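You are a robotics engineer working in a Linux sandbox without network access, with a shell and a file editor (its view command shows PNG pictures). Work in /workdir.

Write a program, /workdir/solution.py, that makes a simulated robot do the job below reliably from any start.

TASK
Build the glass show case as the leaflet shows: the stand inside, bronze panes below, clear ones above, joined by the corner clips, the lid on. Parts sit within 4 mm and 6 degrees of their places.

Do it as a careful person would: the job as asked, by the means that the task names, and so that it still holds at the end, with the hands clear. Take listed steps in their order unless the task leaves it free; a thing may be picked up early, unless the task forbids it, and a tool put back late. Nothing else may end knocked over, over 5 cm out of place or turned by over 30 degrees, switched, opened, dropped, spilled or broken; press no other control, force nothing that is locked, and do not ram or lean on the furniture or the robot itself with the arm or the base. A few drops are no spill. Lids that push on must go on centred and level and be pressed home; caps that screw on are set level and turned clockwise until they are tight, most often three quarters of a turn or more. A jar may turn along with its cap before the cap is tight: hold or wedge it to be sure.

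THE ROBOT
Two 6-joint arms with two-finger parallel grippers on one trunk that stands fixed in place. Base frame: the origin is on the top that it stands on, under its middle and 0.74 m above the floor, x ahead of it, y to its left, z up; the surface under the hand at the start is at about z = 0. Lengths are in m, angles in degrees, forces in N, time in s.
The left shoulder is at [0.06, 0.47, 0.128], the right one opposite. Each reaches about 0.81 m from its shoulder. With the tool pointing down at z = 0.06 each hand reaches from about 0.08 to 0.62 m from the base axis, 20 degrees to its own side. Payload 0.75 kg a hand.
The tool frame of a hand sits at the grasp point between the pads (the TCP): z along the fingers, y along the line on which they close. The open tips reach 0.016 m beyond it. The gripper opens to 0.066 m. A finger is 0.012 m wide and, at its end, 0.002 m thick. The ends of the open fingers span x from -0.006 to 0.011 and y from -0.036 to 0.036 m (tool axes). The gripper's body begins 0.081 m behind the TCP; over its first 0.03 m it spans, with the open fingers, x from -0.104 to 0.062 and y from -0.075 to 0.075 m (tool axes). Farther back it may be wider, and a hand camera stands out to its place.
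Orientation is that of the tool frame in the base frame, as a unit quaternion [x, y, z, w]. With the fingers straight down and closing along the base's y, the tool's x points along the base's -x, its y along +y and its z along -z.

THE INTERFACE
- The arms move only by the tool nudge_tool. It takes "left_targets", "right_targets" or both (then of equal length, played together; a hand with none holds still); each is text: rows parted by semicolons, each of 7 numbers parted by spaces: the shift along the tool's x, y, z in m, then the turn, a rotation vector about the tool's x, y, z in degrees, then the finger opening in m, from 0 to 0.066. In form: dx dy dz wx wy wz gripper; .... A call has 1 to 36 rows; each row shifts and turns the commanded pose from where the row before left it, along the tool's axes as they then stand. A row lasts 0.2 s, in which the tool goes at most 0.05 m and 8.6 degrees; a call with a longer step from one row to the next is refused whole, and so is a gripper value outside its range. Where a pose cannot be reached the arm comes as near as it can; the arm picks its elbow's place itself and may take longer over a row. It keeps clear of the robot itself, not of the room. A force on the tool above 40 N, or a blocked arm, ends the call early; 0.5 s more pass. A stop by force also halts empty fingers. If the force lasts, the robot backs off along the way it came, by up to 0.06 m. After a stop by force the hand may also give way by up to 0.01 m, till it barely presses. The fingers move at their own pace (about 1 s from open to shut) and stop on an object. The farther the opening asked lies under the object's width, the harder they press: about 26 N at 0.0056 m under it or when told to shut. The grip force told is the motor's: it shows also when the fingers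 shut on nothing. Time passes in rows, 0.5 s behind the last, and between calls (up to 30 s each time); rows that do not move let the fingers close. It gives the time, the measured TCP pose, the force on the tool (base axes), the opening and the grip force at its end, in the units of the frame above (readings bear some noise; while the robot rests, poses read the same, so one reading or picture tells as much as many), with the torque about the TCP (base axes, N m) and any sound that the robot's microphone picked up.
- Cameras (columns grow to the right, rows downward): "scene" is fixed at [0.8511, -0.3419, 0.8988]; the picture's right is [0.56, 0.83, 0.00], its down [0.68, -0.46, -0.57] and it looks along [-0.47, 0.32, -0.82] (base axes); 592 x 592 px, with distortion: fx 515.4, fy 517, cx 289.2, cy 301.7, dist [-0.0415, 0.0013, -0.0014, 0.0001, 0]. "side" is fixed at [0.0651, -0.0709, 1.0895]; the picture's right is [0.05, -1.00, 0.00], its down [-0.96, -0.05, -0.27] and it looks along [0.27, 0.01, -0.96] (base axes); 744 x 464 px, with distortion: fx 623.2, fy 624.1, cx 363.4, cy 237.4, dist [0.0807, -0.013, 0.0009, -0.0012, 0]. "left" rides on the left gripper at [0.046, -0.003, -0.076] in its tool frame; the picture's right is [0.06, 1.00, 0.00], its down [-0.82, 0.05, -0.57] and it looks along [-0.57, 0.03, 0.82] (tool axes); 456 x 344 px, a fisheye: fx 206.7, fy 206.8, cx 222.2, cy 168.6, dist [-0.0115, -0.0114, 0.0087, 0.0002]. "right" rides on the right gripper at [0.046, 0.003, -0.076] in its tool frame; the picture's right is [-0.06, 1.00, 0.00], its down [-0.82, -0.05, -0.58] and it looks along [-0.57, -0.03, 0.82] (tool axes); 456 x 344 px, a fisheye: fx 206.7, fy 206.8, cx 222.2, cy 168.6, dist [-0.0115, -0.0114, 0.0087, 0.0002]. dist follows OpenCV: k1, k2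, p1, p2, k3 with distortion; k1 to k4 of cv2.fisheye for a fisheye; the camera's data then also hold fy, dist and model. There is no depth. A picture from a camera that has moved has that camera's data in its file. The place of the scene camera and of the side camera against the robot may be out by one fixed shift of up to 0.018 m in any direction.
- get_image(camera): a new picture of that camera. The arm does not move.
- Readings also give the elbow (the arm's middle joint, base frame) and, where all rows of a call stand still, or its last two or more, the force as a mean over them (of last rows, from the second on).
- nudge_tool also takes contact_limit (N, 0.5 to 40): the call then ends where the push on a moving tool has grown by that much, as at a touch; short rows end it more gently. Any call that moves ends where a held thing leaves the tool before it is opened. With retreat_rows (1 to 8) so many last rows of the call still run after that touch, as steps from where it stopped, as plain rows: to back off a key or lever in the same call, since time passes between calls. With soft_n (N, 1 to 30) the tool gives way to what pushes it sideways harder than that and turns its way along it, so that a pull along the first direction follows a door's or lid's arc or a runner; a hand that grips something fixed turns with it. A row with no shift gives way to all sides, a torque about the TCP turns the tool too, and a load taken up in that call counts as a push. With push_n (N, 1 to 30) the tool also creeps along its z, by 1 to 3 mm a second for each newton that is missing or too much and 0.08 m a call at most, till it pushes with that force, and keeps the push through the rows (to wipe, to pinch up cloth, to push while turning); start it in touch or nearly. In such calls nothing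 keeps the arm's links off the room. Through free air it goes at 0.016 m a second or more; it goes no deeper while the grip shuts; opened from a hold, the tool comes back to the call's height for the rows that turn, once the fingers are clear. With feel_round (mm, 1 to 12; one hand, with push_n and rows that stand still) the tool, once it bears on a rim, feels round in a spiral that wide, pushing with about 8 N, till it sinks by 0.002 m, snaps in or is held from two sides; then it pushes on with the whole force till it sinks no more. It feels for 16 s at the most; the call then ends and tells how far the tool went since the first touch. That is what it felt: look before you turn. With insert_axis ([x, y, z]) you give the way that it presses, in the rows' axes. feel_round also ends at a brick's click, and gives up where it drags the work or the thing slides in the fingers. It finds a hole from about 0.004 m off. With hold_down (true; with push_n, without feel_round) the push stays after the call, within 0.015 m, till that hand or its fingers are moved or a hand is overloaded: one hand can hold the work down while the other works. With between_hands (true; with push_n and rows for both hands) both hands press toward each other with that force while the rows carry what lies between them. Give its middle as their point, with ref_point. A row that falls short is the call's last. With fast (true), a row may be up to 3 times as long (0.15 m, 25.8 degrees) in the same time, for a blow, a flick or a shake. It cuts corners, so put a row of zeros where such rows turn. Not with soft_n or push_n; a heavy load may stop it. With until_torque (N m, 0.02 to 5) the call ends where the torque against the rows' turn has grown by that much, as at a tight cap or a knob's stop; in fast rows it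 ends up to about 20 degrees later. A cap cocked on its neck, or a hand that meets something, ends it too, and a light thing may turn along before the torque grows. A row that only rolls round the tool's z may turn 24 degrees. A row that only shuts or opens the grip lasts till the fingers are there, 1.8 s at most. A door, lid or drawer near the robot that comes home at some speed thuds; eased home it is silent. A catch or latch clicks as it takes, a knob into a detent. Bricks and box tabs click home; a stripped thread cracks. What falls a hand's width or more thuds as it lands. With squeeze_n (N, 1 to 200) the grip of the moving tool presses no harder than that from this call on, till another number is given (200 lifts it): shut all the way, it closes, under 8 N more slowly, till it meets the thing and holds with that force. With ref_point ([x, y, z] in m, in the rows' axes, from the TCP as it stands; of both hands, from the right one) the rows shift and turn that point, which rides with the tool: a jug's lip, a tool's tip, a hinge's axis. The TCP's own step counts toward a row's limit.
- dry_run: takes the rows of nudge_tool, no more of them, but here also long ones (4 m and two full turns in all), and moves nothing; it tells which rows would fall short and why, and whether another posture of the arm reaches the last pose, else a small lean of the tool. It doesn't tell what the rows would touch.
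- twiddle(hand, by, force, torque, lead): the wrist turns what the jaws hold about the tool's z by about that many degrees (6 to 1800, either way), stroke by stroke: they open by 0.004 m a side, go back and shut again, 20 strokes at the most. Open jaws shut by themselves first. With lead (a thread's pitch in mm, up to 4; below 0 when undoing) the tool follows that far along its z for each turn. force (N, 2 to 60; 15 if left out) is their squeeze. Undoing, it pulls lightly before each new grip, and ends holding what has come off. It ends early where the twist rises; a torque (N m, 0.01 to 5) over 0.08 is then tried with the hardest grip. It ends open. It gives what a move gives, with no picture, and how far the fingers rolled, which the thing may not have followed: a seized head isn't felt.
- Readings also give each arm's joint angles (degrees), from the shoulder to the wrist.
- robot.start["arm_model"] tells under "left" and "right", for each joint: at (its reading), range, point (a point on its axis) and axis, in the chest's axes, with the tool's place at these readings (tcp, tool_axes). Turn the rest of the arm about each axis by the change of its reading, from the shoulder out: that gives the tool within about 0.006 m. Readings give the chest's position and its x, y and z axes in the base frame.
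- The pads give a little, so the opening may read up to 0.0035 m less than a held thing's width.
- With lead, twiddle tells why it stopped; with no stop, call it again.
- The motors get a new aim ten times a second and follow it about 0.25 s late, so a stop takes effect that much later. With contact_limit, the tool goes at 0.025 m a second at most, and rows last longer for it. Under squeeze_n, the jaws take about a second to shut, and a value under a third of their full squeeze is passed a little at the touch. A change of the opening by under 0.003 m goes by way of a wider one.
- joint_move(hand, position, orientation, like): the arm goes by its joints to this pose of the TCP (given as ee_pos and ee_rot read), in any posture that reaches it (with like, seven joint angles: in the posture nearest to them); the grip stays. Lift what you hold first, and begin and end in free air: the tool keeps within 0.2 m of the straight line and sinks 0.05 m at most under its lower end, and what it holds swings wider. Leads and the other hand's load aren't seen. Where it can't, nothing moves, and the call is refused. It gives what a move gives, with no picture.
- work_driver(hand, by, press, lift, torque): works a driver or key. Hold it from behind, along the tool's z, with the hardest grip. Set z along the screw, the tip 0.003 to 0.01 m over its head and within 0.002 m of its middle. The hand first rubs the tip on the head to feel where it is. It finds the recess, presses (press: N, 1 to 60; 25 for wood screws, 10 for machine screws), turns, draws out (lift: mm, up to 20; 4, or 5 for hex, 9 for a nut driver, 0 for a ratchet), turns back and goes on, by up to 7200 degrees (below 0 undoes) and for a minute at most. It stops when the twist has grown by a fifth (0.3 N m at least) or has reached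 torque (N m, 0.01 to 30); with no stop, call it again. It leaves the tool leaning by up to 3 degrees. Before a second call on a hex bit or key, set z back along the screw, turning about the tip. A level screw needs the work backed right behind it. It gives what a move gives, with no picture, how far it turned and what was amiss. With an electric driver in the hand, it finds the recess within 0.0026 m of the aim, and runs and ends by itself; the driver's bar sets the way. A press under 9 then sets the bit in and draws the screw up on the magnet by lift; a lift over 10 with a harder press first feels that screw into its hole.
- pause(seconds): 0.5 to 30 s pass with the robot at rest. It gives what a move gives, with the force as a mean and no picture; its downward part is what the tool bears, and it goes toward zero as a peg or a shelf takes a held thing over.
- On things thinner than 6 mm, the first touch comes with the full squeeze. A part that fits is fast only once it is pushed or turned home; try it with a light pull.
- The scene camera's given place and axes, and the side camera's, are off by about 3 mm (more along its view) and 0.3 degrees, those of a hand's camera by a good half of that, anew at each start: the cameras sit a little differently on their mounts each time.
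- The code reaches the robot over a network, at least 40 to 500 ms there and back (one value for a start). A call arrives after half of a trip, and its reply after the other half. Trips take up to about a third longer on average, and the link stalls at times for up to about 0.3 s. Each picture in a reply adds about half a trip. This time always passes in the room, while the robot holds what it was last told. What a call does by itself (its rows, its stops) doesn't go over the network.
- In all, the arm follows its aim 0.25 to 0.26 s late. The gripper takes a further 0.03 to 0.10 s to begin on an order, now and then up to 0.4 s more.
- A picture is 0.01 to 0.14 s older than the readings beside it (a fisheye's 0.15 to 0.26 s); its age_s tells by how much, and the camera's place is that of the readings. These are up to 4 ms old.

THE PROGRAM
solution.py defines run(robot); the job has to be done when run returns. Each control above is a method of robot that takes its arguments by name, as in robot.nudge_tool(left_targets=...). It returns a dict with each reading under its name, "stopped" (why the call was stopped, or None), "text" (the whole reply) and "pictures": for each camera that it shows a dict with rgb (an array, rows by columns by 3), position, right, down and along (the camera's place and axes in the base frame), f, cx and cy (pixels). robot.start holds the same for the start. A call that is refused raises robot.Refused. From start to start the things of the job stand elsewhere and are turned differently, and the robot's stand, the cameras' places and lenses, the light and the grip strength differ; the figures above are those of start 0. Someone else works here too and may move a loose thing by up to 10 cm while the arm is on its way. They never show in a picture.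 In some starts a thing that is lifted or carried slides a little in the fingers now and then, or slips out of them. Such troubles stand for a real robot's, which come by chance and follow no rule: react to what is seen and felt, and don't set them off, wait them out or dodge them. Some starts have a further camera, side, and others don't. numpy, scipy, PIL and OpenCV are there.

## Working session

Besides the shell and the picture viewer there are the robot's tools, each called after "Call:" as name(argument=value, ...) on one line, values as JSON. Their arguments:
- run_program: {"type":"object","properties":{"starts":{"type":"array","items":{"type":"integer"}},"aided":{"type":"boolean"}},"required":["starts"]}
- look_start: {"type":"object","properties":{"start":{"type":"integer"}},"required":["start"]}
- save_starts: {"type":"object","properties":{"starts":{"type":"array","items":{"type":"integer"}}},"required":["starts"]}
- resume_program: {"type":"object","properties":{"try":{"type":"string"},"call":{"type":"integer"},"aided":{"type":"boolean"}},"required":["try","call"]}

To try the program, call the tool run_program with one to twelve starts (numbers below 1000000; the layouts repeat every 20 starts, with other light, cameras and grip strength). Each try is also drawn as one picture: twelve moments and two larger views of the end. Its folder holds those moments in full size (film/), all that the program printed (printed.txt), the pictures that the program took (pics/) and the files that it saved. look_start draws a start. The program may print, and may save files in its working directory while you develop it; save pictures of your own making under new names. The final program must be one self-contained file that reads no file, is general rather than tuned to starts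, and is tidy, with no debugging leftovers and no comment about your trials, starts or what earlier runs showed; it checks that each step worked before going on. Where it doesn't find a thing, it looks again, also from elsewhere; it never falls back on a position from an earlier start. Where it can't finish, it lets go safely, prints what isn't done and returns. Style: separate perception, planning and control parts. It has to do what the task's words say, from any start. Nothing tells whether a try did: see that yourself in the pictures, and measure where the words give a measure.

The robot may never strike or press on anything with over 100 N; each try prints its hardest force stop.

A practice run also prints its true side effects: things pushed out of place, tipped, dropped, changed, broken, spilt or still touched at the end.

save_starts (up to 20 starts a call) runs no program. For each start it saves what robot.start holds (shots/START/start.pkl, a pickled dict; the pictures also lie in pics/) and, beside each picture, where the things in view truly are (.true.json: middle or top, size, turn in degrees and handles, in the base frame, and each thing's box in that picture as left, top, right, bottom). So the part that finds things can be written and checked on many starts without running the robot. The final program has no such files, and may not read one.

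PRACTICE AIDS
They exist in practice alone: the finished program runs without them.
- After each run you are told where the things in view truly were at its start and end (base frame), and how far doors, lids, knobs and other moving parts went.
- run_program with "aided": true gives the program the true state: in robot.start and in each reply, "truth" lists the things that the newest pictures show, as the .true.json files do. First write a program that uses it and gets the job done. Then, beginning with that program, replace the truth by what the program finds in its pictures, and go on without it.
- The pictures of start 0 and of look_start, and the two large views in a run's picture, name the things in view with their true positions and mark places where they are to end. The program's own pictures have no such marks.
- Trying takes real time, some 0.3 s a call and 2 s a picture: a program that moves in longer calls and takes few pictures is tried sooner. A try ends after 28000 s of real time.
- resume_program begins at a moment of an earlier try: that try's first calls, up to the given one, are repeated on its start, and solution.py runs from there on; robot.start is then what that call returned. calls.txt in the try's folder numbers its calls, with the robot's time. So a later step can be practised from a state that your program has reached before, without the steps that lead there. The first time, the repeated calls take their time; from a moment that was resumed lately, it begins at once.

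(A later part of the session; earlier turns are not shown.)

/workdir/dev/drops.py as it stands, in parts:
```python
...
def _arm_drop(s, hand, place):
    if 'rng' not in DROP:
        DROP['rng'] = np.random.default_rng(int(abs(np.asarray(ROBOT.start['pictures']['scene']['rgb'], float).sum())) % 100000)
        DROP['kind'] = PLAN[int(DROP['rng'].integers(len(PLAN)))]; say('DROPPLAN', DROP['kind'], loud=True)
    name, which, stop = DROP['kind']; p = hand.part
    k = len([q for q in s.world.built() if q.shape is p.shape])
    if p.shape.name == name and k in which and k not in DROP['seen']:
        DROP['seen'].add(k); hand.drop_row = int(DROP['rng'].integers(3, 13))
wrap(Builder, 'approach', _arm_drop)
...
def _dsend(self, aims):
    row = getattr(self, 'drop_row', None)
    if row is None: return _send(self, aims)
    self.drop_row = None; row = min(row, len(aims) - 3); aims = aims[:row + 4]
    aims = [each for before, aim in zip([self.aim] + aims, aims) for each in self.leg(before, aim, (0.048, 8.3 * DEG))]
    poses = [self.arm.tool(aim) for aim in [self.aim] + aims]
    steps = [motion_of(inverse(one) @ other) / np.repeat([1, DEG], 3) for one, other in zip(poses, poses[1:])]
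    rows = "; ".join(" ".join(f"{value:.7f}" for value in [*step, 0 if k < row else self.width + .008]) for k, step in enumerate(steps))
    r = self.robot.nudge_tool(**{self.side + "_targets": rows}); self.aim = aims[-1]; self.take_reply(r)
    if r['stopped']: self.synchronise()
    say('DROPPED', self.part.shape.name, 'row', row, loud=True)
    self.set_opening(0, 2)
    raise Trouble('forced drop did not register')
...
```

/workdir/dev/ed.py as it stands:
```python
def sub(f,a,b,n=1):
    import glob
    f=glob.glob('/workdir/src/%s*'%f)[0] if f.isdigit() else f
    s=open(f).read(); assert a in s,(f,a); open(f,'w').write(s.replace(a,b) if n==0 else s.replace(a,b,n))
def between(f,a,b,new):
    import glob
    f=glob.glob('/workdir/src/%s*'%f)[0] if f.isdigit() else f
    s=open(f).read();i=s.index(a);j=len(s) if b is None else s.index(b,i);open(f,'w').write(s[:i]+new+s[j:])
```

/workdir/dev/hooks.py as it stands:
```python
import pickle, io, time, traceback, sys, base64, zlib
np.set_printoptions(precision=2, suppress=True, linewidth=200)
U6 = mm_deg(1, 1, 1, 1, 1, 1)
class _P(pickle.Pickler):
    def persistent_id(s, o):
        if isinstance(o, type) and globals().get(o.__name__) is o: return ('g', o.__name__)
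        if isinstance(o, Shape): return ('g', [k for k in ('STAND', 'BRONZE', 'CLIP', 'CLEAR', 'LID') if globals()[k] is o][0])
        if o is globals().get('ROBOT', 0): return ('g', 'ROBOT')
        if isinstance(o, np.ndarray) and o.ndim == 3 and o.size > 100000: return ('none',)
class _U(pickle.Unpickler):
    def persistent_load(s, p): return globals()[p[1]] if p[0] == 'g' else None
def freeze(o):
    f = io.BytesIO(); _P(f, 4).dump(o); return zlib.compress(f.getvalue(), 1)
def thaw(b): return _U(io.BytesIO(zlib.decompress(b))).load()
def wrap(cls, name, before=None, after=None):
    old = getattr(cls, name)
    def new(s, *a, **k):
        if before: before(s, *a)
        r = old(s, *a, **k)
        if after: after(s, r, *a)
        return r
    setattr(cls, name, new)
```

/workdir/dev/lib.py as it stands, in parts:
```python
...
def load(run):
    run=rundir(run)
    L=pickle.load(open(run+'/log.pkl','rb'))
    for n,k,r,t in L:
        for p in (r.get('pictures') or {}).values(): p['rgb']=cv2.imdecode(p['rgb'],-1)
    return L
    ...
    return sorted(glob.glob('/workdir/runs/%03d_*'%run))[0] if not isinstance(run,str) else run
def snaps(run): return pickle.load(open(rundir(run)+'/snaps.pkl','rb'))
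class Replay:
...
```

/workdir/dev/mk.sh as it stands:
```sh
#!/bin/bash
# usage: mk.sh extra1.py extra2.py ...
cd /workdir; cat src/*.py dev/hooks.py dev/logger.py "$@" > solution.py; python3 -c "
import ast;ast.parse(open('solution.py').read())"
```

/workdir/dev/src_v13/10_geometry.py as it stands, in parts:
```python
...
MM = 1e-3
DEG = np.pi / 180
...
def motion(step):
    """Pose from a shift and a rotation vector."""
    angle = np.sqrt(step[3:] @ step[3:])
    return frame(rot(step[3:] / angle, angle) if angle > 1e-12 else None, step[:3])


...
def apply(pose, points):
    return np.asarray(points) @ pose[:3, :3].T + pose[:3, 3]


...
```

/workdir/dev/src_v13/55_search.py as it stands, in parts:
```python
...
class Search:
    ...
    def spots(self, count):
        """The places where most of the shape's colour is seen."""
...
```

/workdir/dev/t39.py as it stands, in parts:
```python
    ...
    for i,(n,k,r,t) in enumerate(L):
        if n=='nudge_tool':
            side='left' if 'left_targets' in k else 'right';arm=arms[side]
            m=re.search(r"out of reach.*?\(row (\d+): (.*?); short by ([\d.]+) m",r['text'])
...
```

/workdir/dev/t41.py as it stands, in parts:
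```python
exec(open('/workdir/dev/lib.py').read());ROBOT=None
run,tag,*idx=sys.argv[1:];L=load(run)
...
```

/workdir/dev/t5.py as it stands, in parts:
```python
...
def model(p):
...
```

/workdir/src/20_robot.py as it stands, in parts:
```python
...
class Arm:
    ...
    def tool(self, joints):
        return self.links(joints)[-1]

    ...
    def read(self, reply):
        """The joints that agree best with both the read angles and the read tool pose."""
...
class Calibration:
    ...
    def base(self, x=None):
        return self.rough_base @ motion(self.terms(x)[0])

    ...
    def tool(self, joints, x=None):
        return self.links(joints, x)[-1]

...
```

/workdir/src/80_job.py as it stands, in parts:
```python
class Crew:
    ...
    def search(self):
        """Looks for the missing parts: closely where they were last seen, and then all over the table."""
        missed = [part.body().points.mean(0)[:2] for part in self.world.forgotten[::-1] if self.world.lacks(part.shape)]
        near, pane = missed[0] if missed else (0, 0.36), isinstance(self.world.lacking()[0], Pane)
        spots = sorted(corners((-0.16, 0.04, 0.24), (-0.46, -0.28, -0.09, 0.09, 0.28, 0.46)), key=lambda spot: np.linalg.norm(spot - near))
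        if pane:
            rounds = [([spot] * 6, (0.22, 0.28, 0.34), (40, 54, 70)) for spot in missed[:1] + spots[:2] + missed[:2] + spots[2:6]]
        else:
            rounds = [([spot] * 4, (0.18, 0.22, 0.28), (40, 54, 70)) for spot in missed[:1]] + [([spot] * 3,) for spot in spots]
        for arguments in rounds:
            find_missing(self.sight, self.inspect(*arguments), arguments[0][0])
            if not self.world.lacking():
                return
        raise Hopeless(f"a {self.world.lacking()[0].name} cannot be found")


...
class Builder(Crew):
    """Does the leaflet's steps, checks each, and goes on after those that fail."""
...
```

```bash
cd /workdir; python3 - <<'E'
exec(open('dev/ed.py').read())
sub('80','missed[:1] + spots[:2] + missed[:2] + spots[2:6]]','missed[:1] + spots[:4] + missed[:1] + spots[4:]]')
E
cat > dev/t42.py <<'E'
exec(open('/workdir/dev/lib.py').read());ROBOT=None
np.set_printoptions(suppress=True,precision=0,linewidth=200)
out=[]
for d in sorted(glob.glob(sys.argv[1])):
    L=pickle.load(open(d+'/log.pkl','rb'));S=pickle.load(open(d+'/snaps.pkl','rb'))
    for tag,i,b in S:
        if tag!='insert': continue
        s,hand,place=thaw(b)
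        if not isinstance(hand.part.shape,Pane): continue
        k=next(k for k in range(i+1,len(L)) if L[k][0]=='nudge_tool' and hand.side+'_targets' in L[k][1])
        P=hand.arm.tool(hand.aim);B=hand.model.base();c=[]
        for kk in (k,k+1):
            if kk>k and (L[kk][0]!='nudge_tool' or hand.side+'_targets' not in L[kk][1]): break
            for row in L[kk][1][hand.side+'_targets'].split(';'):
                P=P@motion(np.array([float(x) for x in row.split()[:6]])*np.repeat([1,DEG],3));c.append(apply(B@P@hand.hold,hand.part.shape.middle))
        c=np.array(c)/MM;out.append(c)
        if c[:,0].max()>170 or c[:,0].min()<-110 or c[:,2].max()>330: print(d[9:],hand.part.shape.name,hand.side,c[0],'->',c[-1],'rows',len(c),'x',c[:,0].min().round(),c[:,0].max().round(),'zmax',c[:,2].max().round())
print(len(out),'rows mean',np.mean([len(c) for c in out]))
E
python3 dev/t42.py 'runs/026*'; python3 dev/t42.py 'runs/028*53[13]'
```

```text
start352 bronze pane left [ 59. 166. 118.] -> [ -4. -72. 138.] rows 57 x -163.0 59.0 zmax 225.0
start352 clear pane right [   9. -173.  117.] -> [ 62.   8. 251.] rows 31 x -154.0 73.0 zmax 280.0
start352 clear pane left [-154.   91.  249.] -> [  2.  52. 249.] rows 52 x -154.0 2.0 zmax 291.0
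start462 clear pane right [ 137. -177.  139.] -> [-58.  -2. 249.] rows 24 x -113.0 137.0 zmax 349.0
start462 clear pane left [-149.   90.  321.] -> [  3.  51. 247.] rows 18 x -149.0 3.0 zmax 321.0
start470 bronze pane left [142. 169. 129.] -> [  2.  54. 129.] rows 48 x 2.0 174.0 zmax 282.0
start470 clear pane right [  86. -168.  125.] -> [-66.   1. 253.] rows 37 x -114.0 86.0 zmax 346.0
start480 bronze pane left [  4. 161. 129.] -> [-10. -64. 135.] rows 53 x -117.0 4.0 zmax 223.0
start480 clear pane right [   3. -177.  115.] -> [ 60.  -3. 246.] rows 31 x -165.0 68.0 zmax 278.0
start480 clear pane right [  49. -175.  130.] -> [-61.  -3. 247.] rows 36 x -101.0 49.0 zmax 367.0
start480 clear pane left [-167.  103.  238.] -> [-12.  59. 244.] rows 58 x -167.0 -12.0 zmax 268.0
start481 clear pane right [   9. -170.  110.] -> [ -2.  68. 247.] rows 50 x -121.0 12.0 zmax 271.0
start481 clear pane right [  47. -168.  115.] -> [-63.   7. 247.] rows 37 x -107.0 47.0 zmax 342.0
start484 clear pane right [   3. -169.  119.] -> [-61.   1. 247.] rows 37 x -109.0 3.0 zmax 344.0
start486 bronze pane left [  0. 165. 130.] -> [ -5. -55. 133.] rows 53 x -121.0 0.0 zmax 222.0
start486 clear pane left [-161.    7.  247.] -> [ -4.  69. 241.] rows 19 x -161.0 -4.0 zmax 327.0
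start488 clear pane right [ 131. -168.  127.] -> [-65.   1. 246.] rows 37 x -113.0 131.0 zmax 345.0
start489 clear pane right [ 126. -169.  126.] -> [-68.   1. 249.] rows 37 x -116.0 126.0 zmax 295.0
start494 clear pane right [   8. -170.  113.] -> [  2.  56. 238.] rows 57 x -118.0 8.0 zmax 335.0
start494 clear pane right [ 129. -173.  127.] -> [-64.  -1. 247.] rows 25 x -127.0 129.0 zmax 343.0
start497 bronze pane left [140. 170. 135.] -> [  1.  55. 136.] rows 49 x 1.0 172.0 zmax 288.0
start497 clear pane right [  93. -173.  124.] -> [-58.   1. 248.] rows 37 x -105.0 93.0 zmax 345.0
91 rows mean 29.571428571428573
start531 bronze pane right [-124.    6.  144.] -> [-56.  13. 136.] rows 39 x -124.0 -53.0 zmax 210.0
9 rows mean 24.666666666666668
```

```bash
cd /workdir; cp -r src dev/src_v14; cat > dev/plan1.py <<'E'
PLAN = [('bronze pane', (0, 3), 'clip'), ('bronze pane', (1, 2), 'clip'), ('clear pane', (0, 3), 'lid'), ('clear pane', (1, 2), 'lid'), ('clip', (0, 3), 'clear pane')]
Builder.PATIENCE = 14
E
sed -i "s/integers(3, 13)/integers(2, 26)/; s/aims = aims\[:row + 4\]/aims = aims[:row + 3]/" dev/drops.py
bash dev/mk.sh dev/plan1.py dev/drops.py; python3 dev/unused.py
```

```text
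unused []
entry ['attempt']
entry ['attempt']
max line 141 over130 11 lines 2789
triple blanks []
```

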